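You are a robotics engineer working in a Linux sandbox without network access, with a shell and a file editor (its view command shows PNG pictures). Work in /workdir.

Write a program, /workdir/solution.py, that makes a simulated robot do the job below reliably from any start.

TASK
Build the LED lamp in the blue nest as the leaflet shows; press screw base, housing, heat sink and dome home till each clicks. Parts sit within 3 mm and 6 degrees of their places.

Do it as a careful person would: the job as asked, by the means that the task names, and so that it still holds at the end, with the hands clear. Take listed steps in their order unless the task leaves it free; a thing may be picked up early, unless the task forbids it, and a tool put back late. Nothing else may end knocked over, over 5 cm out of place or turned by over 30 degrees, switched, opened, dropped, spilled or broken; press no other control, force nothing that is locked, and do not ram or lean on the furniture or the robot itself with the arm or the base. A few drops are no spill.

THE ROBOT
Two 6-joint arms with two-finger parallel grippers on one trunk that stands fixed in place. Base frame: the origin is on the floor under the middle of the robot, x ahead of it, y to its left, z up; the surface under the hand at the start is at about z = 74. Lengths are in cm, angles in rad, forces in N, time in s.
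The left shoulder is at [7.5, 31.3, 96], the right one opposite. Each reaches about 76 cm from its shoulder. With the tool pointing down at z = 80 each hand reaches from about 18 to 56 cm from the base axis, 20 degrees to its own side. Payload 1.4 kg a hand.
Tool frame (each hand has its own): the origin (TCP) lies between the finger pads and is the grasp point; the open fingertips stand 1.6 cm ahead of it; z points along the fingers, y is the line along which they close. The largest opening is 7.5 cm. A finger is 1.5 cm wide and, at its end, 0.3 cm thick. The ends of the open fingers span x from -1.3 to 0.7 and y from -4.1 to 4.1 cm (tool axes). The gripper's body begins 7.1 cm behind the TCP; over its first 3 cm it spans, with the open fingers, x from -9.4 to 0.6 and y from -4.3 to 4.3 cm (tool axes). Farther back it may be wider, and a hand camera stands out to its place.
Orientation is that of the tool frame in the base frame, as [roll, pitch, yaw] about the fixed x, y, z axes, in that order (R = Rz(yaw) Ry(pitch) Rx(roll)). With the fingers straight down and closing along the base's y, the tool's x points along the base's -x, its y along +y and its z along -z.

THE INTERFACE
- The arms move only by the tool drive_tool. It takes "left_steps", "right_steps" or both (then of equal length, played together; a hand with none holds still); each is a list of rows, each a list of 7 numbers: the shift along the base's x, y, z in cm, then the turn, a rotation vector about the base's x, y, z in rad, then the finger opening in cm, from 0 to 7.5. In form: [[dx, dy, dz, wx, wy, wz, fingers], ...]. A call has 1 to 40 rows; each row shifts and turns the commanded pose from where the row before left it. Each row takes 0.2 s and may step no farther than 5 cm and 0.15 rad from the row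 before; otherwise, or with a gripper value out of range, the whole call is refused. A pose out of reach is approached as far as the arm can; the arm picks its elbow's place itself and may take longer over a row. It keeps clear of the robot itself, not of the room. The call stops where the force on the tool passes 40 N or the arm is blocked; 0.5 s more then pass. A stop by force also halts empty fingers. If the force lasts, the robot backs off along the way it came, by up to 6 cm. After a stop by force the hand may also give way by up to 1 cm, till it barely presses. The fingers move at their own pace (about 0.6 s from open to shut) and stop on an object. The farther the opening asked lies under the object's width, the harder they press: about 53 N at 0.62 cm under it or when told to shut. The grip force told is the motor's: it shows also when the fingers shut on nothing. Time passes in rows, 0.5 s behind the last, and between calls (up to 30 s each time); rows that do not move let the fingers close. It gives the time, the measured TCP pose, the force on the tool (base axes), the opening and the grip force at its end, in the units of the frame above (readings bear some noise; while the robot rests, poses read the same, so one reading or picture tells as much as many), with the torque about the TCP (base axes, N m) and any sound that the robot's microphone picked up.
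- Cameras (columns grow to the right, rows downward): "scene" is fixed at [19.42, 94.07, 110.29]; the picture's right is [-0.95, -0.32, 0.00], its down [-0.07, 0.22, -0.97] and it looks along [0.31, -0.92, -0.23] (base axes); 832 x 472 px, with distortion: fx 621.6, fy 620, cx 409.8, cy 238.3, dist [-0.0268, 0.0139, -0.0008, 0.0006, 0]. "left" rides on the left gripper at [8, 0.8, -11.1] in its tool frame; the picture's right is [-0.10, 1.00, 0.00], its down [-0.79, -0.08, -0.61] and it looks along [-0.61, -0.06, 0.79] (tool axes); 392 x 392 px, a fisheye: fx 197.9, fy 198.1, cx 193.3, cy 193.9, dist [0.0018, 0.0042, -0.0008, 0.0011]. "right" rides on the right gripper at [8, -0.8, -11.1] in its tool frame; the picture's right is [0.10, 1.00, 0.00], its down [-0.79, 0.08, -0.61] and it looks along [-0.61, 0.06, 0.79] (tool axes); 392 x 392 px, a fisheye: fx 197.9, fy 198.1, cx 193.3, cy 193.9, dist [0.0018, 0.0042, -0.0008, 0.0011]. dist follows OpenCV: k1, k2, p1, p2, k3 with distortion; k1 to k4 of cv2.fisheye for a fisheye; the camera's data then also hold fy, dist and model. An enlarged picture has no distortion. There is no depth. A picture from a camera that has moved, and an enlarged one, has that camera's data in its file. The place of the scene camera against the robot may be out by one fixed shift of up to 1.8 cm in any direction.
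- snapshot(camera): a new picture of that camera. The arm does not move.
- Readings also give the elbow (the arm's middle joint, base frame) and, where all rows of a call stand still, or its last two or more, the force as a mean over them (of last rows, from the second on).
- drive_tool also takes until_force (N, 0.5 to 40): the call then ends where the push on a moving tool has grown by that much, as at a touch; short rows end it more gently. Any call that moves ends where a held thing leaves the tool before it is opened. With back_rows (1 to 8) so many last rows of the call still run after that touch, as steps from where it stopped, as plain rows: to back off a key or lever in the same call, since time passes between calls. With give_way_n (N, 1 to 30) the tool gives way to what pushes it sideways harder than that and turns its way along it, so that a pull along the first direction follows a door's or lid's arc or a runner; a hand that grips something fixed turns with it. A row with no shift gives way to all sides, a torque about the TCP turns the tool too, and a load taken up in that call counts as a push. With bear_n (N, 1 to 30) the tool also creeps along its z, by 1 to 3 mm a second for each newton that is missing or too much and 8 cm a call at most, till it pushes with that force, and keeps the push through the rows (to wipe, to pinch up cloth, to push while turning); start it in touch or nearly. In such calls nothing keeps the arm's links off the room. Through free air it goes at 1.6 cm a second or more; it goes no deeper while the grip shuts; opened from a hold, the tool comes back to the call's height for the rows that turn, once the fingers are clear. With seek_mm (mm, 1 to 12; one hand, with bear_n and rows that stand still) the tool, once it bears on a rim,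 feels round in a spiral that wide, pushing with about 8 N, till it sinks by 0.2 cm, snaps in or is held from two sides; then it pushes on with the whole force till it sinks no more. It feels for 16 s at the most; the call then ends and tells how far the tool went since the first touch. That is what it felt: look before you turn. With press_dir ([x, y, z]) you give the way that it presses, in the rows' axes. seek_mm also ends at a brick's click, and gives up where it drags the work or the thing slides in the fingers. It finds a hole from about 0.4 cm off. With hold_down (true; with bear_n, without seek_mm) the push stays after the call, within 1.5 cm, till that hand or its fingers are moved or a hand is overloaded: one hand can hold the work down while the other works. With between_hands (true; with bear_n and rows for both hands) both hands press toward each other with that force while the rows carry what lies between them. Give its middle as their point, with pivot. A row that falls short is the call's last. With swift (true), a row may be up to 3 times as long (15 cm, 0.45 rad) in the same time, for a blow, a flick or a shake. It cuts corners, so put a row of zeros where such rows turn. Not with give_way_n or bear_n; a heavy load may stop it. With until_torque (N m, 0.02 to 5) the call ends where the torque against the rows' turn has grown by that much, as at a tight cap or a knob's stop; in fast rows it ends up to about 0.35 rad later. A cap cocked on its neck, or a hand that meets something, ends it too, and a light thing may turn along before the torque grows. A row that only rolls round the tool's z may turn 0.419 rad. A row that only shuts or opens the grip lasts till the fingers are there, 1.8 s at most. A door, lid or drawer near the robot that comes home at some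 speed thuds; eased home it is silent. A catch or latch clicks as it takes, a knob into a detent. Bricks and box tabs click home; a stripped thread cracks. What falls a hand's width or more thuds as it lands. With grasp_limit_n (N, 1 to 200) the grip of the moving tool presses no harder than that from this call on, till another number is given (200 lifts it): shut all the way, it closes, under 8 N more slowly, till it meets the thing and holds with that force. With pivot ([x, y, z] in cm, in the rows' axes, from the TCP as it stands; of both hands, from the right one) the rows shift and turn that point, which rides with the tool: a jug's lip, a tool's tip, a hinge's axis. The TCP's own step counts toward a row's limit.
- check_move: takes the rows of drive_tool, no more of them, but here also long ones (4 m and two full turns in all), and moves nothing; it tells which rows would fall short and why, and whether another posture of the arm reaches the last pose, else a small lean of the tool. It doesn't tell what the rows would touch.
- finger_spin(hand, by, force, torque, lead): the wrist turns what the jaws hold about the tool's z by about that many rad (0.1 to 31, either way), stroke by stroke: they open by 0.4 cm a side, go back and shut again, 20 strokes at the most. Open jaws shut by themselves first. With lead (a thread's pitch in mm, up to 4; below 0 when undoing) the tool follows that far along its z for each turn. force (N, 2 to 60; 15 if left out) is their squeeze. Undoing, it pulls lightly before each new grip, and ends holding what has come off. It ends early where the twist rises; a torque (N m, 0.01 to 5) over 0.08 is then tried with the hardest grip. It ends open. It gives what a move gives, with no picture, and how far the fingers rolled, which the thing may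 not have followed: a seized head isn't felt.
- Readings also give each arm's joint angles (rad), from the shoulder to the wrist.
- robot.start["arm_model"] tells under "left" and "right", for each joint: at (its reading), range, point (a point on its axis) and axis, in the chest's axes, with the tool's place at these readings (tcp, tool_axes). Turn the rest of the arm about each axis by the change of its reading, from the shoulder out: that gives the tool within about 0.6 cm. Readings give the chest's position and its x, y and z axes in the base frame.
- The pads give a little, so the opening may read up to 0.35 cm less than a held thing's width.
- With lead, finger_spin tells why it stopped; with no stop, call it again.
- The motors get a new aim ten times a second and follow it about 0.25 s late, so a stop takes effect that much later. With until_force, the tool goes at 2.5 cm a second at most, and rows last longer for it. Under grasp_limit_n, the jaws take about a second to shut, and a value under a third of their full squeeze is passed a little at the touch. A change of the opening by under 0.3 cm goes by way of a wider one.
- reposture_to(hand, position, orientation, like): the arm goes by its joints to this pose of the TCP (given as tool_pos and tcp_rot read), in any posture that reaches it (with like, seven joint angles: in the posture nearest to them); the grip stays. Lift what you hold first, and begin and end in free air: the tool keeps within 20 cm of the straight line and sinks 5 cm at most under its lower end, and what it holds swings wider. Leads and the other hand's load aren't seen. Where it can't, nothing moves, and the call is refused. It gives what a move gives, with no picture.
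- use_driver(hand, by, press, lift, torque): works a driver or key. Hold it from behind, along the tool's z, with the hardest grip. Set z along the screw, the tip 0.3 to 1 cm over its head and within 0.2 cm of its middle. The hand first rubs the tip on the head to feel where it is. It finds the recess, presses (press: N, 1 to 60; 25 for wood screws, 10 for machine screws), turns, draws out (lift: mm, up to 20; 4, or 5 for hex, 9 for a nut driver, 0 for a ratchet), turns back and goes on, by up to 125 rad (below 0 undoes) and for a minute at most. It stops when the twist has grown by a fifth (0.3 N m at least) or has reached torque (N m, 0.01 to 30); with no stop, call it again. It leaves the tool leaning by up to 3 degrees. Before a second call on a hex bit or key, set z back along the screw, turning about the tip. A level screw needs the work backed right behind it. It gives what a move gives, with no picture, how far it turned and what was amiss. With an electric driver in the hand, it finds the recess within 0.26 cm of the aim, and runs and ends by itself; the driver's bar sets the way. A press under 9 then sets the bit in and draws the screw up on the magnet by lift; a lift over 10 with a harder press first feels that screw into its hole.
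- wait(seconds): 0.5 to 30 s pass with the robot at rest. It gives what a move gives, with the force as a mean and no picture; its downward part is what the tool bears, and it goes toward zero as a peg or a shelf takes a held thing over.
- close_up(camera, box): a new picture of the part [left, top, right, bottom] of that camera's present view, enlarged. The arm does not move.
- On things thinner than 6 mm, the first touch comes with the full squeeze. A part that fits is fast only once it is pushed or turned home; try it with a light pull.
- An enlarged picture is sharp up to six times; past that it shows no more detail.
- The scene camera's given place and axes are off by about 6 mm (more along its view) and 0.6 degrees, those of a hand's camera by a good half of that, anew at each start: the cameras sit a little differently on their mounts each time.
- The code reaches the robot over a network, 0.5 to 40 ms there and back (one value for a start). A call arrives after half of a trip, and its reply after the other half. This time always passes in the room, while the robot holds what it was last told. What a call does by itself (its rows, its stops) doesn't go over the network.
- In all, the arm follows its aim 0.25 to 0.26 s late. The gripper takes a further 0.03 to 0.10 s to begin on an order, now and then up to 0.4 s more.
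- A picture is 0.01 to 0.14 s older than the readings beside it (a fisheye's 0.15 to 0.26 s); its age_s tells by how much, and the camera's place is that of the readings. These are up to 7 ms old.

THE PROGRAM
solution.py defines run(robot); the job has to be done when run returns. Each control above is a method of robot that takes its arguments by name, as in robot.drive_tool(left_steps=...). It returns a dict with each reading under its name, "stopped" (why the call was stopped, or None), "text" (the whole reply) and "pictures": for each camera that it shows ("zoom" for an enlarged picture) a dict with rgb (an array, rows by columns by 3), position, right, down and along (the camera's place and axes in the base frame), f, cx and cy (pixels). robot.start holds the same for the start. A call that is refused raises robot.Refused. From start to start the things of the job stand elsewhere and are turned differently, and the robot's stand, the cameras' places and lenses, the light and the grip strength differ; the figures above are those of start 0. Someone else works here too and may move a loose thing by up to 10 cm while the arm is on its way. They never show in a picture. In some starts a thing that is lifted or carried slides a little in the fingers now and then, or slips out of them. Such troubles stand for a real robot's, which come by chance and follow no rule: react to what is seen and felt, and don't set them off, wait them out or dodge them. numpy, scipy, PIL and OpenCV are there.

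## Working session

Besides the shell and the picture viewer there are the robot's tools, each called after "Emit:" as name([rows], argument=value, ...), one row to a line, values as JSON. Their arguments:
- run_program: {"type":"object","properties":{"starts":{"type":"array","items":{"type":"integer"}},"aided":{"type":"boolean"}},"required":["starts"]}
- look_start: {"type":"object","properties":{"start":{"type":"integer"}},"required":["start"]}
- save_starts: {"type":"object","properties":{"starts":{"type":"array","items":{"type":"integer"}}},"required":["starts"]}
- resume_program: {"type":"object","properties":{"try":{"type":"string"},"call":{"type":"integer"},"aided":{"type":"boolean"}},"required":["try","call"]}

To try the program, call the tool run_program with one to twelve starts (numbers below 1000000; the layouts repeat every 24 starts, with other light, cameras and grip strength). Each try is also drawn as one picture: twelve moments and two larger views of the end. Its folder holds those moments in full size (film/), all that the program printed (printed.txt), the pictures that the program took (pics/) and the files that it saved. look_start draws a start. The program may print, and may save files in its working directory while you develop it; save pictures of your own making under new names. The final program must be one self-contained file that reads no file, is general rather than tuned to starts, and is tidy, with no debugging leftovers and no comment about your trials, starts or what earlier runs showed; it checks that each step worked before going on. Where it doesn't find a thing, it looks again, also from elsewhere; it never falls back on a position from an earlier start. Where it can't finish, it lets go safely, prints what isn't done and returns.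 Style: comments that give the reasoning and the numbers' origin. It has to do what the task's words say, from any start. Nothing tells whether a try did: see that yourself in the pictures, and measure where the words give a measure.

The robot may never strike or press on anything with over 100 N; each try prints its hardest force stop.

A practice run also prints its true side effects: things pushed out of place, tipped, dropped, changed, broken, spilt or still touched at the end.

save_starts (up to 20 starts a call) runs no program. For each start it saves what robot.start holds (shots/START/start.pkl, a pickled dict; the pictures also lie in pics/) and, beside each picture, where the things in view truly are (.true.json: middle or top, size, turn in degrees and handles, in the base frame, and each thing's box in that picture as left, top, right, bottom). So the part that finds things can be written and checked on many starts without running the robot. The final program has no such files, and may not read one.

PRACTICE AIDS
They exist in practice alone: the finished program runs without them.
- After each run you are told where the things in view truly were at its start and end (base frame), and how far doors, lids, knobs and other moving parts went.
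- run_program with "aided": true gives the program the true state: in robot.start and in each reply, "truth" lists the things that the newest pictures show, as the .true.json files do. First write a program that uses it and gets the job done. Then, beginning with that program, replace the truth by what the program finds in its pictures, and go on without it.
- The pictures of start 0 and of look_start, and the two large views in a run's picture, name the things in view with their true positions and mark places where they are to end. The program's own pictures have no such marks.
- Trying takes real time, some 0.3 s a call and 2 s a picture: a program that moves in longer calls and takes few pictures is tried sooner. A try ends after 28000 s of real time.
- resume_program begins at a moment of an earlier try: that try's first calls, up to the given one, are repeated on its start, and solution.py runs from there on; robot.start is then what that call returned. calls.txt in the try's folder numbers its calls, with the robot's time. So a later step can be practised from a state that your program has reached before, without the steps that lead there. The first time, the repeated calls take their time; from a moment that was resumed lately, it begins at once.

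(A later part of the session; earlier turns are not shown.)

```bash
                        arm.reaches(T, margin) for T in
                        (raised(put, part.entry + 3), raised(take, 7), take, put)):
                    return arm, grip, end
        raise Trouble(f"no way to reach the {part.name}")

    def approach(self, part):
        """Bring an open hand over the part and see it there. Gives the plan for it."""
        keyed, evidence = part.keyed, 0.0
        for attempt in range(8):
            if part not in self.where:
                self.survey([part])
            if part not in self.where:
                raise Trouble(f"the {part.name} is nowhere to be seen")
            arm, grip, end = self.plan(part, keyed)
            self.park(self.other(arm))
            before = upright(self.where[part])
            hover = part.height - part.tips + (5.0 if part is SLEEVE and not keyed else 2.5)
            if arm.opening < 7:
                arm.set_fingers(7.5)
            self.travel(arm, raised(before @ grip, hover))
            view = self.sight_part(arm, part, 3.0)
            if view is None:
                del self.where[part]
                keyed, evidence = part.keyed, 0.0
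            elif part is SLEEVE and not keyed:
                view = self.sight_part(arm, part, 0.5) or view
                evidence = evidence + rib_evidence(view, arm.camera, self.where[part], self.hands())
                keyed = self.read_ribs(evidence)
            else:
                return arm, grip, end
        raise Trouble(f"the {part.name} could not be made out")

    def pick(self, part):
        arm, grip, end = self.approach(part)
        arm.set_fingers(part.width + 1.8)
        steering = Steering(arm)
        height = part.height - part.tips + 0.7
        for _ in range(12):
            steering.toward(raised(upright(self.where[part]) @ grip, height), 0.04, 1.0)
            before = self.where[part]
            if self.sight_part(arm, part, 0.8) is None:
                arm.go(raised(arm.tool, 4))
                raise Trouble(f"lost sight of the {part.name}")
            # The part stands still, so what seems its shift is the arm's error.
            arm.drift[:3] -= (self.where[part] - before)[:3, 3]
            self.where[part] = pose(before[:3, 3], self.where[part][:3, :3])
            error = difference(upright(self.where[part]) @ grip, arm.tool)
            aside = np.linalg.norm(error[:2])
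            if aside < 0.09 and abs(error[2]) < 0.1:
                break
            if aside < 0.35:
                height = 0.0 if -error[2] < 0.9 else 0.5
        arm.set_fingers(max(part.width - 0.7, 0), rows=6, grasp_limit_n=part.squeeze)
        arm.set_fingers(0, rows=1)
        held = inverse(arm.tool) @ self.where[part]
        self.check_grip(arm, part)
        arm.go(raised(arm.tool, 2.5), 0.5)
        self.check_grip(arm, part)
        return arm, held, end

    def check_grip(self, arm, part):
        # The pads give, so the opening reads up to 0.35 cm under the width.
        if not max(part.width - 0.45, 0.02) < arm.opening < part.width + 0.25:
            raise Trouble(f"the {part.name} is not in the fingers")

    # ------------------------------------------------------------ placing

    def post_watcher(self, watcher, tool, height):
        """Put the free hand where its camera sees the lamp square to the working hand's view."""
        facing = heading(tool) + np.pi
        for angle in np.radians([85, 70, 100, 55]):
            yaw = facing - watcher.sign * angle
            place = np.r_[self.where[NEST][:2, 3] - 14.5 * np.array([np.cos(yaw), np.sin(yaw)]), height]
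            T = pose(place, tool_axes(yaw, 0.55))
            if watcher.reaches(T) and self.room(apply(T, hand_points(7.5)), None) > 1.5:
                break
        if watcher.opening < 7:
            watcher.set_fingers(7.5)
        self.travel(watcher, T)
        if not self.sight_nest(watcher, 3.0) and not self.find_nest(watcher, watcher.snapshot()):
            raise Trouble("the nest is not to be seen")

    def measure(self, arm, part, held, reach=0.0):
        """See the held part and the lamp with both cameras. Gives the part's pose in the hand."""
        watcher = self.other(arm)
        self.where[part] = arm.tool @ held
        points = np.vstack([apply(self.where[part], part.bounds(0.4 + reach)),
                            apply(self.seat_of(part), ring(max(part.radius, 2.5), min(part.entry, 3.2) - 0.8))])
        own, side = arm.close_up(points), watcher.close_up(points)
        lamp = [self.node(NEST)] + [self.node(kind, 0.03, 0.01) for kind in self.done]
        others = lamp + self.hands()
        if reach:
            _, self.where[part] = search(own, arm.camera, [self.node(part)], others, reach, 0.06)
        thing = self.node(part, 0.3, 0.05)
        camera = Node(arm.camera, shift=0.15, tilt=0.001)
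        fit([(own, camera), (side, Node(watcher.camera, shift=0.03))], [thing, *others], 0.3 if reach else 0.15)
        if thing.quality < 0.45:
            raise Trouble(f"the {part.name} is not to be seen in the hand")
        arm.camera_is_at(camera.T)
        self.where[part] = thing.T
        for kind, node in zip(self.done, lamp[1:]):
            self.where[kind] = node.T
        return inverse(arm.tool) @ thing.T

    def offset(self, part):
        """The part's pose on its seat, without such turns about its axis as do not matter."""
        T = inverse(self.seat_of(part)) @ self.where[part]
        spare = heading(T) - (wrapped(heading(T), np.pi) if part.keyed or part is SLEEVE else 0)
        return T @ spun(-spare)

    def tool_for(self, arm, part, height):
        """The tool's pose that puts the held part square over its seat, at this height."""
        offset, seat = self.offset(part), self.seat_of(part)
        twist = turn_vector(offset[:3, :3])
        # The wrist's friction swallows turns under half a degree; the fits allow them.
        keep = twist if np.linalg.norm(twist) < 0.012 else 0.2 * twist
        return seat @ pose(height * UP, turn(keep)) @ inverse(offset) @ inverse(seat) @ arm.tool

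    def place(self, arm, part, held, end):
        hanging = np.linalg.norm(held[:3, 3])
        top = max(self.where[kind][2, 3] + kind.height for kind in [NEST] + self.done)
        seat = upright(self.seat_of(part)) @ spun(end)
        over = raised(seat, top + 1.5 - seat[2, 3]) @ inverse(held)
        self.travel(arm, over, hanging)
        self.check_grip(arm, part)
        self.where[part] = arm.tool @ held
        self.post_watcher(self.other(arm), over, max(top + 3, TABLE + 11))
        if not self.sight_nest(arm, 3.0):
            raise Trouble("the nest is not to be seen")
        held = self.measure(arm, part, held, 0.8)
        steering = Steering(arm)
        steering.toward(self.tool_for(arm, part, self.offset(part)[2, 3] - 0.5))
        self.where[part] = arm.tool @ held
        self.sight_nest(arm, 0.6)
        stalled, last = 0, np.inf
        for _ in range(40):
            self.check_grip(arm, part)
            held = self.measure(arm, part, held)
            offset = self.offset(part)
            aside, height = np.linalg.norm(offset[:2, 3]), offset[2, 3]
            gap = height - part.entry
            inside = gap < -0.2
            stalled = stalled + 1 if gap < 0.1 and last - height < 0.04 else 0
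            last = height
            if inside and (height < 0.08 or stalled >= 2):
                break
            if inside:
                goal = max(height - 0.6, -0.05)
            elif gap < 0.35 and aside < 0.06:
                goal = height - 0.3
            else:
                goal = min(height, part.entry + max(0.2, 2 * aside, 0.4 * gap))
            if clicked(steering.toward(self.tool_for(arm, part, goal), pace=0.25)):
                return held, True
        else:
            raise Trouble(f"the {part.name} does not go in")
        if part.clicks:
            for _ in range(10):
                reply = arm.step(np.r_[-0.3 * UP, 0, 0, 0], 0.15)
                held = self.measure(arm, part, held, 0.3)
                if clicked(reply) or reply["stopped"]:
                    return held, clicked(reply)
        return held, False

    def release(self, arm, part):
        sunk = (arm.read - arm.aim)[2, 3]
        if sunk > 0.3:
            arm.step(np.r_[(sunk - 0.2) * UP, 0, 0, 0], 0.4)
        arm.set_fingers(part.width + 1.5, rows=5)
        arm.go(raised(arm.tool, part.height - part.tips + 2.0), 0.8)

    def inspect(self, arm, part):
        arm.set_fingers(7.5)
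        self.sight_nest(arm, 0.8)
        self.measure(arm, part, inverse(arm.tool) @ self.where[part], 0.4)

    def build(self):
        for arm in self.arms:
            self.park(arm)
            self.calibrate_mount(arm)
        self.survey(PARTS)
        for part in PARTS:
            arm, held, end = self.pick(part)
            held, click = self.place(arm, part, held, end)
            self.release(arm, part)
            self.inspect(arm, part)
            if not part.keyed and part is not SLEEVE:
                self.where[part] = self.seat_of(part) @ self.offset(part)
            self.done.append(part)
            self.park(self.other(arm))
        for arm in self.arms:
            self.park(arm)


def run(robot):
    Job(robot).build()
EOF
cat > build.sh <<'EOF'
#!/bin/bash
# build.sh dev|final
cd /workdir/dev
python3 - <<'PY'
import glob
parts=[open(f).read().strip('\n') for f in sorted(glob.glob('src/*.py'))]
open('lamp.py','w').write(parts[0]+'\n\n'+'\n\n\n'.join(parts[1:])+'\n')
PY
python3 -c "import lamp" || exit 1
if [ "$1" = final ]; then cp lamp.py ../solution.py; else cat > ../solution.py <<PY
import os
os.environ['OMP_NUM_THREADS']=os.environ['OPENBLAS_NUM_THREADS']='1'
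import sys; sys.path.insert(0,'/workdir/dev')
import debug
def run(robot): debug.run(robot,'${1:-full}')
PY
fi
EOF
chmod +x build.sh
sed -i 's/^from vis import \*/from lamp import */' tools.py models.py; rm vis.py
cat > debug.py <<'EOF'
"""Practice wrapper: logs what lamp.py does to log.txt and its fits to fits.pkl."""
import lamp, pickle, time, traceback, copy, numpy as np, functools, os
from lamp import *
np.set_printoptions(precision=2,suppress=True,linewidth=200,floatmode='fixed')
class S: n=0; truth={}; t0=time.time(); job=None; depth=0; nfit=0; t=0; out=None; fits=None; npic=0
def log(*a):
    print(f'[{S.n} {S.t:.0f}s]',*a,file=S.out,flush=True)
def deg(x): return np.degrees(x)
def ps(T): return f'{T[:3,3]} lean{deg(T[:2,2])} yaw{deg(heading(T)):.1f}'
def tr(k):
    t=S.truth.get(k.name)
    return f"TRUE {t['centre'][:2]} z{t['foot_top_z'][0]} tilt{t['tilt']} yaw{t['yaw']}" if t else ''
class Proxy:
    def __init__(s,r): s.r=r; s.start=r.start; s.Refused=r.Refused; s.note(r.start)
    def note(s,rep):
        for t in rep.get('truth') or []: S.truth[t['name']]=t
        S.t=rep.get('t',S.t)
        for p in (rep.get('pictures') or {}).values():
            S.npic+=1; p['id']=S.npic
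            cv2.imwrite(f'v/{S.npic}.jpg',np.asarray(p['rgb'])[:,:,::-1],[cv2.IMWRITE_JPEG_QUALITY,95,cv2.IMWRITE_JPEG_SAMPLING_FACTOR,cv2.IMWRITE_JPEG_SAMPLING_FACTOR_444])
    def __getattr__(s,n):
        def f(**kw):
            rep=getattr(s.r,n)(**kw); S.n+=1; s.note(rep)
            if n not in('close_up','snapshot'):
                ex=[l for l in rep['text'].split('\n') if not l.startswith(('t:','left','right','chest'))]
                if ex or rep['stopped']: log('REPLY',n,rep['stopped'],ex,[k for k in rep if not k.startswith(('t','left','right','chest','pict','stopped'))])
            return rep
        return f
def wrap(obj,name,after=None,before=None):
    if not hasattr(obj,name): return
    f=getattr(obj,name)
    @functools.wraps(f)
    def g(*a,**k):
        if before: before(*a,**k)
        r=f(*a,**k)
        if after: after(r,*a,**k)
        return r
    setattr(obj,name,g)
def light(v):
    w=copy.copy(v); w.rgb=None; w.__dict__.pop('fields',None); return w
def install():
    def vinit(r,v,p): v.id=p.get('id')
    wrap(View,'__init__',vinit)
    def afit(r,shots,things,*a,**k):
        S.nfit+=1; pickle.dump((S.nfit,S.n,[(light(v),c) for v,c in shots],things,a,dict(S.truth)),S.fits); S.fits.flush()
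        S.q=' '.join(f'{t.quality:.2f}' for t in things if t.show)
    wrap(lamp,'fit',afit)
    J=Job
    wrap(Trouble,'__init__',lambda r,s,*a:(log('TROUBLE',*a),print(f'[{S.n}] TROUBLE',*a)))
    wrap(J,'calibrate_mount',lambda r,j,a:log('mount',a.side,r,a.mount[:3,3],f'f{S.nfit}',S.q))
    wrap(J,'sight_nest',lambda r,j,a,*x:log('sight_nest',a.side,r,a.drift[:3],deg(a.drift[3:]),f'f{S.nfit}',S.q))
    wrap(J,'find_nest',lambda r,j,a,*x:log('find_nest',a.side,r,a.drift[:3],deg(a.drift[3:]),ps(j.where[NEST]) if r else '',f'f{S.nfit}',S.q))
    S.rec=[]
    wrap(lamp,'recognise',lambda r,k,*a,**kw:S.rec.append(f'{k.name.split()[0][:3]}{k.name.split()[-1][:2]}:{r[0]:.2f}/{r[1][2,3]:.1f}'))
    wrap(J,'identify',lambda r,j,a,s,*x:log('identify',s[:2],f'{r[0]:.2f}',r[1].name,r[2][:3,3],tr(r[1]) if r[0]>.5 else '',f'f{S.nfit}',*S.rec),lambda *a:S.rec.clear())
    wrap(J,'find_holder',lambda r,j,a,*x:log('holder',S.rec[-1],ps(j.where[HOLDER]) if HOLDER in j.where else None,tr(HOLDER),f'f{S.nfit}'))
    wrap(J,'sight_part',lambda r,j,a,p,*x:log('sight',S.rec[-1],r is not None,ps(j.where[p]),'tool',a.tool[:3,3],tr(p),f'f{S.nfit}'))
    def arib(r,v,c,s,h):
        b=RIB_TURNS[r.argmax()]; riv=r[np.abs(wrapped(RIB_TURNS-b,np.pi))>.25].max(); d=unit(c[:3,3]-s[:3,3]-4.4*UP)
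        log(f'ribs v{v.id} yaw {deg(wrapped(b+heading(s),np.pi)):.0f} ev {r.max():.2f} rival {riv:.2f} elev {deg(np.arcsin(d[2])):.0f}',tr(SLEEVE))
        with open('ribs.pkl','ab') as f: pickle.dump((light(v),c,s,h,S.truth.get('driver sleeve')),f)
    wrap(lamp,'rib_evidence',arib)
    wrap(J,'plan',lambda r,j,p,*x:log('PLAN',p.name,r[0].side,f'yaw {deg(wrapped(heading(j.where[p]@r[1])+np.pi)):.0f} tilt {180-deg(lean(r[1])):.0f} endyaw {deg(wrapped(heading(j.seat_of(p)@spun(r[2])@r[1])+np.pi)):.0f}'))
    def ames(r,j,a,p,*x,**k):
        o=j.offset(p); B=turn(a.bearing(a.tool[:3,3])*UP); d=(j.where[p]-j.seat_of(p))[:3,3]
        log('meas',(j.seat_of(p)[:3,:3]@(o[:3,3]*(1,1,0))@B)[:2],f'h{o[2,3]:.2f}','rot',deg(turn_vector(o[:3,:3])).round(1).tolist(),'lead',(a.aim-a.read)[:3,3]@B,'F',(a.force@B).round(0).tolist(),'held',r[:3,3],f'o{a.opening:.2f}',f'f{S.nfit}',S.q,tr(p))
    wrap(J,'measure',ames)
    wrap(J,'pick',lambda r,j,p:log('PICKED',p.name,r[0].opening,r[0].readings[r[0].side+'_finger_force']))
    wrap(J,'release',None,lambda j,a,p,*x:log('RELEASE',p.name))
    def ains(r,j,a,p,*x):
        o=j.offset(p); m=f'INSPECT {p.name} {r} off{o[:3,3]} rot{deg(turn_vector(o[:3,:3]))} {ps(inverse(j.where[NEST])@j.where[p])} {tr(p)}'
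        log(m)
        with open('state.pkl','ab') as f: pickle.dump((S.n,p.name,{k.name:v for k,v in j.where.items()},[(x.mount,x.drift,x.aim,x.fingers) for x in j.arms]),f)
    wrap(J,'inspect',ains)
    wrap(J,'__init__',lambda r,j,*a:setattr(S,'job',j))
def run(robot,mode):
    os.makedirs('v',exist_ok=True); cv2.setNumThreads(1)
    S.out=open('log.txt','w'); S.fits=open('fits.pkl','wb'); install(); S.t0=time.time(); c0=time.process_time()
    try:
        if mode=='full': lamp.run(Proxy(robot))
        else:
            import exps; getattr(exps,mode)(Proxy(robot))
    except Exception:
        log(traceback.format_exc()); print(traceback.format_exc()[-300:])
    print(f'real {time.time()-S.t0:.0f}s cpu {time.process_time()-c0:.0f}s done {len(S.job.done)}')
EOF
cat > show.py <<'EOF'
"""show.py RUN fitnumbers... : overlays of logged fits"""
from tools import *
def rundir(r): return glob.glob(f'/workdir/runs/{int(r):03d}_*')[0]
def records(r,name='fits.pkl'):
    with open(rundir(r)+'/'+name,'rb') as f:
        while True:
            try: yield pickle.load(f)
            except (EOFError,pickle.UnpicklingError): return
def fill(r,v):
    v.rgb=cv2.imread(f'{rundir(r)}/v/{v.id}.jpg')[:,:,::-1].astype(np.float32); v.fields={}; return v
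def getfit(r,ns):
    out={}
    for rec in records(r):
        if rec[0] in ns:
            for v,c in rec[2]: fill(r,v)
            out[rec[0]]=rec
    return [out[n] for n in ns]
if __name__=='__main__':
    ims=[]; r=sys.argv[1]
    for a in sys.argv[2:]:
        if ':' in a: r,a=a.split(':')
        for n,call,shots,things,_,_ in getfit(r,[int(a)]):
            for v,c in shots:
                im=overlay(v,c,things,1.15); cv2.putText(im,f'{r} f{n} v{v.id}',(5,20),0,.6,(255,255,255),2); ims.append(im)
    mont(ims,min(4,len(ims)),'/tmp/m.png')
EOF
./build.sh full
```

```text
/dev/vda        252G  1.6G   80G   2% /
/dev/vda        252G  1.6G   80G   2% /
```

Emit:
run_program(starts=[3], aided=true)

```text
start 3: the program ran to its end; ended at 432 s after 537 calls; force stops 0; side effects: none; picture: runs/007_start3/film.png
truly, at the start (base frame, cm): driver sleeve middle [29.4, -26.7, 76.2], turned 151.0 degrees; driver board middle [53.2, 12.6, 77.7], turned -123.0 degrees; diode board middle [56.0, 17.0, 76.3], turned -123.0 degrees; screw base middle [42.0, 8.7, 75.3], turned 168.0 degrees; lamp housing middle [45.4, -18.2, 76.1], turned 97.0 degrees; heat sink middle [36.6, -14.7, 75.0], turned 82.0 degrees; diffuser dome middle [53.7, -23.1, 75.9], turned 177.0 degrees; parts holder middle [53.2, 12.6, 75.0], turned -123.0 degrees
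truly, at the end (base frame, cm): driver sleeve middle [46.0, -5.1, 81.1], turned 90.0 degrees; driver board middle [46.1, -5.1, 81.8], turned 90.0 degrees; diode board middle [56.0, 17.0, 76.3], turned -123.0 degrees; screw base middle [46.0, -5.0, 77.4], turned 156.0 degrees; lamp housing middle [46.0, -5.0, 80.0], turned 114.0 degrees; heat sink middle [46.0, -5.0, 82.6], turned 78.0 degrees; diffuser dome middle [53.7, -23.1, 75.9], turned 177.0 degrees; parts holder middle [53.2, 12.6, 75.0], turned -123.0 degrees; leaflet middle [77.6, -6.9, 87.3], turned -83.0 degrees
[537] TROUBLE the diode board is not in the fingers
n g
    r=f(*a,**k)
  File "/workdir/dev/lamp.py", line 1151, in pick
    self.check_grip(arm, part)
    ~~~~~~~~~~~~~~~^^^^^^^^^^^
  File "/workdir/dev/lamp.py", line 1159, in check_grip
    raise Trouble(f"the {part.name} is not in the fingers")
lamp.Trouble: the diode board is not in the fingers

real 486s cpu 37s done 5
```

```bash
cd /workdir; cut -c1-230 runs/007*/log.txt | head -70
```

```text
[2 2s] mount left True [  7.80   0.68 -11.03] f1 0.72
[4 5s] mount right True [  7.87  -0.67 -10.84] f2 0.98
[7 8s] find_nest left True [-0.00  0.00 -0.11] [-1.99 -1.46 -0.00] [45.07 -5.18 74.00] lean[0.00 0.00] yaw-92.0 f3 0.95
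[8 8s] identify [ 35.00 -14.00] 0.91 heat sink [ 35.20 -14.29  74.35] TRUE [36.6, -14.7] z74.0 tilt0 yaw82.0 f9 scrba:0.23/73.5 lamho:0.00/73.1 drisl:0.00/74.6 heasi:0.91/74.4 diobo:0.00/75.9 difdo:0.00/73.9
[9 8s] identify [ 71.75 -40.00] 0.35 driver sleeve [ 76.19 -44.40  74.14]  f15 scrba:0.00/74.0 lamho:0.00/74.0 drisl:0.35/74.1 heasi:0.00/73.9 diobo:0.00/75.9 difdo:0.00/74.1
[10 8s] identify [ 52.25 -24.00] 0.94 diffuser dome [ 52.10 -23.50  74.12] TRUE [53.7, -23.1] z74.0 tilt0 yaw177.0 f21 scrba:0.27/74.0 lamho:0.22/74.1 drisl:0.00/74.1 heasi:0.00/74.2 diobo:0.00/76.0 difdo:0.94/74.1
[11 8s] identify [ 44.75 -20.50] 0.91 lamp housing [ 43.87 -18.23  74.15] TRUE [45.4, -18.2] z74.0 tilt0 yaw97.0 f27 scrba:0.26/74.0 lamho:0.91/74.2 drisl:0.00/73.8 heasi:0.00/74.1 diobo:0.00/76.0 difdo:0.00/74.2
[12 8s] identify [54.75 17.25] 0.88 diode board [55.69 16.67 75.94] TRUE [56.0, 17.0] z75.8 tilt0 yaw-123.0 f33 scrba:0.24/73.8 lamho:0.00/73.9 drisl:0.00/73.7 heasi:0.00/73.9 diobo:0.88/75.9 difdo:0.23/73.8
[13 8s] holder parho:0.76/74.4 [52.45 12.36 74.39] lean[0.00 0.00] yaw-124.1 TRUE [53.2, 12.6] z74.0 tilt0 yaw-123.0 f34
[14 8s] identify [48.50  8.00] 0.50 screw base [48.33  8.36 75.11]  f40 scrba:0.50/75.1 lamho:0.00/74.2 drisl:0.00/73.8 heasi:0.00/74.1 diobo:0.00/75.6 difdo:0.00/73.5
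[15 8s] identify [43.25 -1.50] 0.00 screw base [44.73 -4.79 75.13]  f46 scrba:0.00/75.1 lamho:0.00/74.4 drisl:0.00/74.1 heasi:0.00/74.4 diobo:0.00/76.3 difdo:0.00/74.0
[16 8s] identify [ 67.75 -26.75] 0.20 screw base [ 67.48 -26.42  73.98]  f52 scrba:0.20/74.0 lamho:0.00/73.7 drisl:0.00/74.0 heasi:0.00/73.9 diobo:0.00/75.9 difdo:0.00/73.9
[17 8s] identify [ 27.50 -28.00] 0.95 driver sleeve [ 27.58 -26.82  73.74] TRUE [29.4, -26.7] z74.0 tilt0 yaw151.0 f58 scrba:0.00/73.9 lamho:0.00/74.0 drisl:0.95/73.7 heasi:0.00/73.8 diobo:0.00/75.7 difdo:0.00/74.2
[18 8s] identify [41.25  8.75] 0.96 screw base [41.36  8.85 74.21] TRUE [42.0, 8.7] z74.0 tilt0 yaw168.0 f64 scrba:0.96/74.2 lamho:0.00/73.6 drisl:0.00/74.2 heasi:0.00/74.2 diobo:0.00/75.4 difdo:0.00/73.8
[19 8s] identify [63.50 11.50] 0.28 screw base [65.98  9.99 74.18]  f70 scrba:0.28/74.2 lamho:0.27/74.1 drisl:0.00/73.8 heasi:0.00/74.1 diobo:0.00/75.7 difdo:0.25/73.8
[19 8s] PLAN screw base left yaw -31 tilt 27 endyaw -42
[22 16s] sight scrba:0.99/74.1 True [41.57  8.91 74.09] lean[-0.24  0.13] yaw0.0 tool [41.06  9.14 81.40] TRUE [42.0, 8.7] z74.0 tilt0 yaw168.0 f71
[25 19s] sight scrba:0.97/74.0 True [41.66  9.12 74.02] lean[-0.18  0.20] yaw0.0 tool [41.47  9.15 79.18] TRUE [42.0, 8.7] z74.0 tilt0 yaw168.0 f72
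[27 21s] sight scrba:0.97/74.1 True [41.57  8.89 74.09] lean[-0.29  0.17] yaw0.0 tool [41.14  9.11 77.95] TRUE [42.0, 8.7] z74.0 tilt0 yaw168.0 f73
[29 22s] sight scrba:0.95/74.1 True [41.56  8.88 74.08] lean[-0.14  0.23] yaw0.0 tool [41.09  9.06 77.47] TRUE [42.0, 8.7] z74.0 tilt0 yaw168.0 f74
[31 23s] sight scrba:0.96/74.1 True [41.57  8.92 74.09] lean[-0.24  0.19] yaw0.0 tool [41.07  9.21 77.30] TRUE [42.0, 8.7] z74.0 tilt0 yaw168.0 f75
[33 24s] sight scrba:0.97/74.1 True [41.56  8.83 74.13] lean[-0.32  0.12] yaw-0.0 tool [41.09  9.14 77.35] TRUE [42.0, 8.7] z74.0 tilt0 yaw168.0 f76
[35 25s] sight scrba:0.97/74.1 True [41.61  8.99 74.09] lean[-0.25  0.25] yaw0.0 tool [41.16  9.22 77.32] TRUE [42.0, 8.7] z74.0 tilt0 yaw168.0 f77
[37 26s] sight scrba:0.97/74.1 True [41.55  8.87 74.10] lean[-0.33  0.17] yaw0.0 tool [41.24  9.02 77.58] TRUE [42.0, 8.7] z74.0 tilt0 yaw168.0 f78
[39 27s] sight scrba:0.97/74.0 True [41.52  8.86 74.02] lean[-0.36  0.05] yaw-0.0 tool [41.33  8.96 77.50] TRUE [42.0, 8.7] z74.0 tilt0 yaw168.0 f79
[41 28s] sight scrba:0.97/74.1 True [41.62  8.99 74.14] lean[-0.24  0.22] yaw0.0 tool [41.27  9.18 77.49] TRUE [42.0, 8.7] z74.0 tilt0 yaw168.0 f80
[44 33s] PICKED screw base 2.41 37.6
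[49 43s] sight_nest right True [-1.32 -0.26  0.17] [-1.91 -1.05 -2.29] f81 0.95
[50 43s] sight_nest left True [-0.72 -0.59 -0.38] [-1.99 -1.01 -0.09] f82 0.89
[52 43s] meas [-0.01 -0.84] h3.15 rot [0.3, 0.8, 0.0] lead [-0.14 -0.19 -0.52] F [-0.0, -0.0, 1.0] held [ 1.00 -0.12  3.20] o2.41 f83 0.83 0.95 TRUE [45.4, -5.6] z79.0 tilt1 yaw155.0
[54 44s] sight_nest left True [-0.86 -0.73 -0.39] [-1.92 -1.02 -0.43] f84 0.90
[56 44s] meas [-0.07 -0.05] h2.37 rot [0.2, 0.7, 0.0] lead [-0.09  0.04 -0.24] F [-3.0, -1.0, -3.0] held [ 1.01 -0.12  3.21] o2.41 f85 0.83 0.95 TRUE [45.9, -5.0] z78.2 tilt1 yaw155.0
[59 46s] meas [0.10 0.13] h1.41 rot [0.1, 0.2, 0.0] lead [-0.09  0.08 -0.21] F [-7.0, -0.0, 1.0] held [ 1.01 -0.12  3.21] o2.41 f86 0.97 0.96 TRUE [46.1, -5.0] z77.3 tilt0 yaw155.0
[62 48s] meas [-0.03  0.13] h1.11 rot [0.1, 0.0, 0.0] lead [-0.11 -0.23 -0.17] F [0.0, -0.0, 1.0] held [ 1.02 -0.12  3.18] o2.41 f87 0.88 0.94 TRUE [46.0, -4.9] z77.0 tilt1 yaw155.0
[65 49s] meas [-0.06  0.11] h0.94 rot [-0.0, 0.3, -0.0] lead [ 0.06 -0.27 -0.03] F [-2.0, -0.0, -0.0] held [ 1.01 -0.12  3.22] o2.41 f88 0.89 0.95 TRUE [46.0, -4.9] z76.8 tilt1 yaw155.0
[68 50s] meas [-0.06  0.04] h0.94 rot [-0.0, 0.2, -0.0] lead [ 0.09 -0.29 -0.06] F [-2.0, 0.0, 0.0] held [ 1.01 -0.12  3.22] o2.41 f89 0.87 0.95 TRUE [46.0, -4.9] z76.8 tilt1 yaw155.0
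[71 51s] meas [0.14 0.01] h1.00 rot [0.1, 0.1, 0.0] lead [-0.02 -0.34 -0.13] F [-2.0, 1.0, 0.0] held [ 1.01 -0.11  3.19] o2.41 f90 0.83 0.96 TRUE [46.1, -5.1] z76.9 tilt0 yaw155.0
[74 52s] meas [ 0.11 -0.00] h0.92 rot [0.1, -0.0, 0.0] lead [-0.13 -0.35 -0.13] F [4.0, 0.0, -1.0] held [ 1.01 -0.11  3.19] o2.41 f91 0.82 0.95 TRUE [46.1, -5.1] z76.8 tilt0 yaw155.0
[77 53s] meas [-0.18 -0.00] h0.59 rot [-0.2, 0.3, -0.0] lead [ 0.03 -0.18  0.20] F [1.0, -0.0, -0.0] held [ 1.01 -0.11  3.19] o2.41 f92 0.94 0.94 TRUE [45.9, -4.9] z76.5 tilt1 yaw155.0
[80 55s] meas [ 0.08 -0.01] h0.21 rot [0.1, 0.0, 0.0] lead [-0.01 -0.21 -0.51] F [-1.0, -0.0, 1.0] held [ 1.01 -0.12  3.22] o2.41 f93 0.85 0.93 TRUE [46.0, -5.1] z76.1 tilt0 yaw155.0
[81 57s] REPLY drive_tool None ['heard: snap'] ['heard']
[83 57s] meas [0.03 0.00] h0.11 rot [0.3, -0.3, -0.0] lead [-0.12 -0.23 -0.65] F [1.0, 1.0, 3.0] held [ 0.99 -0.12  3.21] o2.41 f94 0.83 0.93 TRUE [46.0, -5.0] z76.0 tilt0 yaw155.0
[86 58s] meas [0.02 0.01] h0.12 rot [0.3, -0.2, -0.0] lead [-0.15 -0.20 -0.79] F [-3.0, 1.0, 5.0] held [ 1.00 -0.12  3.20] o2.41 f95 0.89 0.93 TRUE [46.0, -5.0] z76.0 tilt0 yaw155.0
[89 59s] meas [0.02 0.00] h0.12 rot [0.5, -0.3, -0.0] lead [-0.14 -0.10 -0.97] F [1.0, 1.0, 6.0] held [ 1.00 -0.12  3.19] o2.41 f96 0.91 0.93 TRUE [46.0, -5.0] z76.0 tilt0 yaw155.0
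[92 60s] meas [0.02 0.00] h0.11 rot [0.3, -0.3, -0.0] lead [-0.14 -0.10 -1.26] F [1.0, 2.0, 7.0] held [ 1.00 -0.13  3.22] o2.41 f97 0.88 0.93 TRUE [46.0, -5.0] z76.0 tilt0 yaw154.0
[95 62s] meas [0.02 0.00] h0.11 rot [0.3, -0.3, -0.0] lead [-0.14 -0.13 -1.56] F [-1.0, 0.0, 6.0] held [ 1.00 -0.12  3.20] o2.41 f98 0.83 0.94 TRUE [46.0, -5.0] z76.0 tilt0 yaw154.0
[98 63s] meas [0.02 0.00] h0.11 rot [0.3, -0.3, -0.0] lead [-0.14 -0.11 -1.84] F [-2.0, 1.0, 8.0] held [ 1.01 -0.13  3.22] o2.41 f99 0.88 0.93 TRUE [46.0, -5.0] z76.0 tilt0 yaw154.0
[101 64s] meas [0.02 0.01] h0.11 rot [0.2, -0.3, -0.0] lead [-0.15 -0.10 -2.12] F [-3.0, 1.0, 8.0] held [ 1.02 -0.13  3.20] o2.41 f100 0.89 0.93 TRUE [46.0, -5.0] z76.0 tilt0 yaw154.0
[104 66s] meas [0.02 0.00] h0.11 rot [0.2, -0.3, -0.0] lead [-0.16 -0.10 -2.41] F [-3.0, 0.0, 10.0] held [ 1.02 -0.13  3.19] o2.41 f101 0.84 0.94 TRUE [46.0, -5.0] z76.0 tilt0 yaw154.0
[107 67s] meas [0.02 0.00] h0.11 rot [0.2, -0.3, -0.0] lead [-0.17 -0.14 -2.70] F [-3.0, -0.0, 10.0] held [ 1.04 -0.12  3.17] o2.41 f102 0.82 0.94 TRUE [46.0, -5.0] z76.0 tilt0 yaw154.0
[110 68s] meas [0.02 0.01] h0.11 rot [0.3, -0.3, -0.0] lead [-0.19 -0.24 -2.99] F [-0.0, -1.0, 12.0] held [ 1.05 -0.12  3.17] o2.41 f103 0.82 0.93 TRUE [46.0, -5.0] z76.0 tilt0 yaw154.0
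[113 70s] meas [ 0.02 -0.00] h0.11 rot [0.2, -0.3, -0.0] lead [-0.20 -0.08 -3.26] F [-4.0, 0.0, 12.0] held [ 1.06 -0.13  3.17] o2.41 f104 0.92 0.93 TRUE [46.0, -5.0] z76.0 tilt0 yaw154.0
[116 71s] meas [0.02 0.00] h0.11 rot [0.2, -0.3, -0.0] lead [-0.21 -0.11 -3.56] F [-2.0, 0.0, 13.0] held [ 1.07 -0.13  3.16] o2.41 f105 0.83 0.93 TRUE [46.0, -5.0] z76.0 tilt0 yaw154.0
[119 72s] meas [0.02 0.00] h0.11 rot [0.1, -0.3, -0.0] lead [-0.21 -0.09 -3.85] F [-7.0, -0.0, 15.0] held [ 1.07 -0.13  3.18] o2.41 f106 0.89 0.94 TRUE [46.0, -5.0] z76.0 tilt0 yaw154.0
[119 72s] RELEASE screw base
[124 81s] sight_nest left True [-0.70 -0.56 -0.39] [-1.99 -0.84 -0.30] f107 0.87
[126 81s] meas [ 0.02 -0.00] h0.11 rot [0.3, -0.4, -0.0] lead [ 0.12 -0.03  0.47] F [1.0, -0.0, -2.0] held [1.79 0.01 5.17] o7.49 f108 0.91 0.90 TRUE [46.0, -5.0] z76.0 tilt0 yaw154.0
[126 81s] INSPECT screw base None off[0.02 0.02 0.11] rot[ 0.27 -0.45 -0.00] [0.02 0.02 2.01] lean[-0.45 -0.27] yaw80.5 TRUE [46.0, -5.0] z76.0 tilt0 yaw154.0
[127 84s] PLAN lamp housing right yaw 17 tilt 27 endyaw 33
[132 95s] sight lamho:0.89/74.1 True [ 44.13 -18.31  74.06] lean[-0.34 -0.09] yaw-0.0 tool [ 43.48 -18.34  82.97] TRUE [45.4, -18.2] z74.0 tilt0 yaw97.0 f109
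[135 98s] sight lamho:0.85/74.1 True [ 44.11 -18.42  74.08] lean[-0.39 -0.22] yaw-0.0 tool [ 43.79 -18.44  80.67] TRUE [45.4, -18.2] z74.0 tilt0 yaw97.0 f110
[137 100s] sight lamho:0.90/74.0 True [ 44.16 -18.35  74.05] lean[-0.43 -0.27] yaw-0.0 tool [ 43.61 -18.44  78.94] TRUE [45.4, -18.2] z74.0 tilt0 yaw97.0 f111
[139 101s] sight lamho:0.89/74.0 True [ 44.08 -18.31  74.01] lean[-0.35 -0.40] yaw-0.0 tool [ 43.78 -18.45  78.55] TRUE [45.4, -18.2] z74.0 tilt0 yaw97.0 f112
[141 102s] sight lamho:0.88/74.1 True [ 44.13 -18.14  74.11] lean[-0.37 -0.23] yaw-0.0 tool [ 43.68 -18.30  78.39] TRUE [45.4, -18.2] z74.0 tilt0 yaw97.0 f113
[143 103s] sight lamho:0.90/74.1 True [ 44.15 -18.37  74.12] lean[-0.48 -0.29] yaw-0.0 tool [ 43.48 -18.59  78.33] TRUE [45.4, -18.2] z74.0 tilt0 yaw97.0 f114
[145 104s] sight lamho:0.90/74.0 True [ 44.13 -18.33  74.01] lean[-0.40 -0.32] yaw-0.0 tool [ 43.58 -18.50  78.40] TRUE [45.4, -18.2] z74.0 tilt0 yaw97.0 f115
[147 105s] sight lamho:0.89/74.1 True [ 44.12 -18.28  74.08] lean[-0.41 -0.31] yaw-0.0 tool [ 43.81 -18.39  78.57] TRUE [45.4, -18.2] z74.0 tilt0 yaw97.0 f116
[149 106s] sight lamho:0.89/74.1 True [ 44.10 -18.28  74.06] lean[-0.39 -0.26] yaw-0.0 tool [ 43.83 -18.34  78.55] TRUE [45.4, -18.2] z74.0 tilt0 yaw97.0 f117
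[151 107s] sight lamho:0.92/74.1 True [ 44.15 -18.32  74.10] lean[-0.44 -0.24] yaw-0.0 tool [ 43.81 -18.41  78.44] TRUE [45.4, -18.2] z74.0 tilt0 yaw97.0 f118
[153 108s] sight lamho:0.90/74.1 True [ 44.17 -18.39  74.08] lean[-0.40 -0.29] yaw-0.0 tool [ 43.39 -18.60  78.38] TRUE [45.4, -18.2] z74.0 tilt0 yaw97.0 f119
```

```bash
cd /workdir; wc -l dev/src/*.py dev/debug.py; wc -l runs/007_start3/log.txt; grep -E "INSPECT|REPLY|PLAN|PICKED|ribs|TROUBLE|RELEASE" runs/007_start3/log.txt | cut -c1-260
```

```text
   16 dev/src/0_head.py
  409 dev/src/1_vision.py
  166 dev/src/2_shapes.py
  167 dev/src/3_arm.py
  109 dev/src/4_find.py
  415 dev/src/5_job.py
   85 dev/debug.py
 1367 total
251 runs/007_start3/log.txt
[19 8s] PLAN screw base left yaw -31 tilt 27 endyaw -42
[44 33s] PICKED screw base 2.41 37.6
[81 57s] REPLY drive_tool None ['heard: snap'] ['heard']
[119 72s] RELEASE screw base
[126 81s] INSPECT screw base None off[0.02 0.02 0.11] rot[ 0.27 -0.45 -0.00] [0.02 0.02 2.01] lean[-0.45 -0.27] yaw80.5 TRUE [46.0, -5.0] z76.0 tilt0 yaw154.0
[127 84s] PLAN lamp housing right yaw 17 tilt 27 endyaw 33
[160 115s] PICKED lamp housing 5.15 36.9
[200 140s] REPLY drive_tool None ['heard: snap, pop'] ['heard']
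[232 154s] RELEASE lamp housing
[239 162s] INSPECT lamp housing None off[ 0.05 -0.10  0.11] rot[0.89 1.09 0.01] [-0.03  0.00  3.94] lean[0.45 0.11] yaw107.3 TRUE [46.0, -5.0] z77.9 tilt0 yaw114.0
[240 166s] PLAN driver sleeve right yaw 58 tilt 27 endyaw 32
[245 172s] ribs v146 yaw -32 ev 0.42 rival 0.05 elev 45 TRUE [29.4, -26.7] z74.0 tilt0 yaw151.0
[245 172s] PLAN driver sleeve right yaw 59 tilt 27 endyaw -1
[262 188s] PICKED driver sleeve 1.98 20.9
[304 217s] RELEASE driver sleeve
[310 222s] INSPECT driver sleeve None off[0.01 0.07 0.01] rot[ 0.93  0.50 -0.28] [0.02 0.01 4.93] lean[ 0.61 -1.14] yaw-0.3 TRUE [45.9, -5.1] z78.8 tilt0 yaw90.0
[312 228s] PLAN driver board left yaw 56 tilt 33 endyaw -93
[331 251s] PICKED driver board 0.03 50.3
[370 282s] RELEASE driver board
[377 289s] INSPECT driver board None off[-0.05  0.08 -0.03] rot[0.39 0.32 0.48] [-0.04  0.06  4.83] lean[0.57 0.02] yaw-179.8 TRUE [46.1, -5.0] z78.8 tilt0 yaw90.0
[379 295s] PLAN heat sink right yaw 28 tilt 27 endyaw 33
[398 314s] PLAN heat sink right yaw 37 tilt 27 endyaw 33
[430 346s] PICKED heat sink 5.15 37.7
[470 374s] REPLY drive_tool None ['heard: snap'] ['heard']
[499 389s] RELEASE heat sink
[506 397s] INSPECT heat sink None off[ 0.35 -0.26  0.10] rot[3.37 1.68 0.05] [0.02 0.03 7.69] lean[ 0.00 -0.08] yaw87.5 TRUE [46.0, -5.0] z81.6 tilt0 yaw78.0
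[507 401s] PLAN diode board left yaw 56 tilt 27 endyaw -92
[537 432s] TROUBLE the diode board is not in the fingers
```

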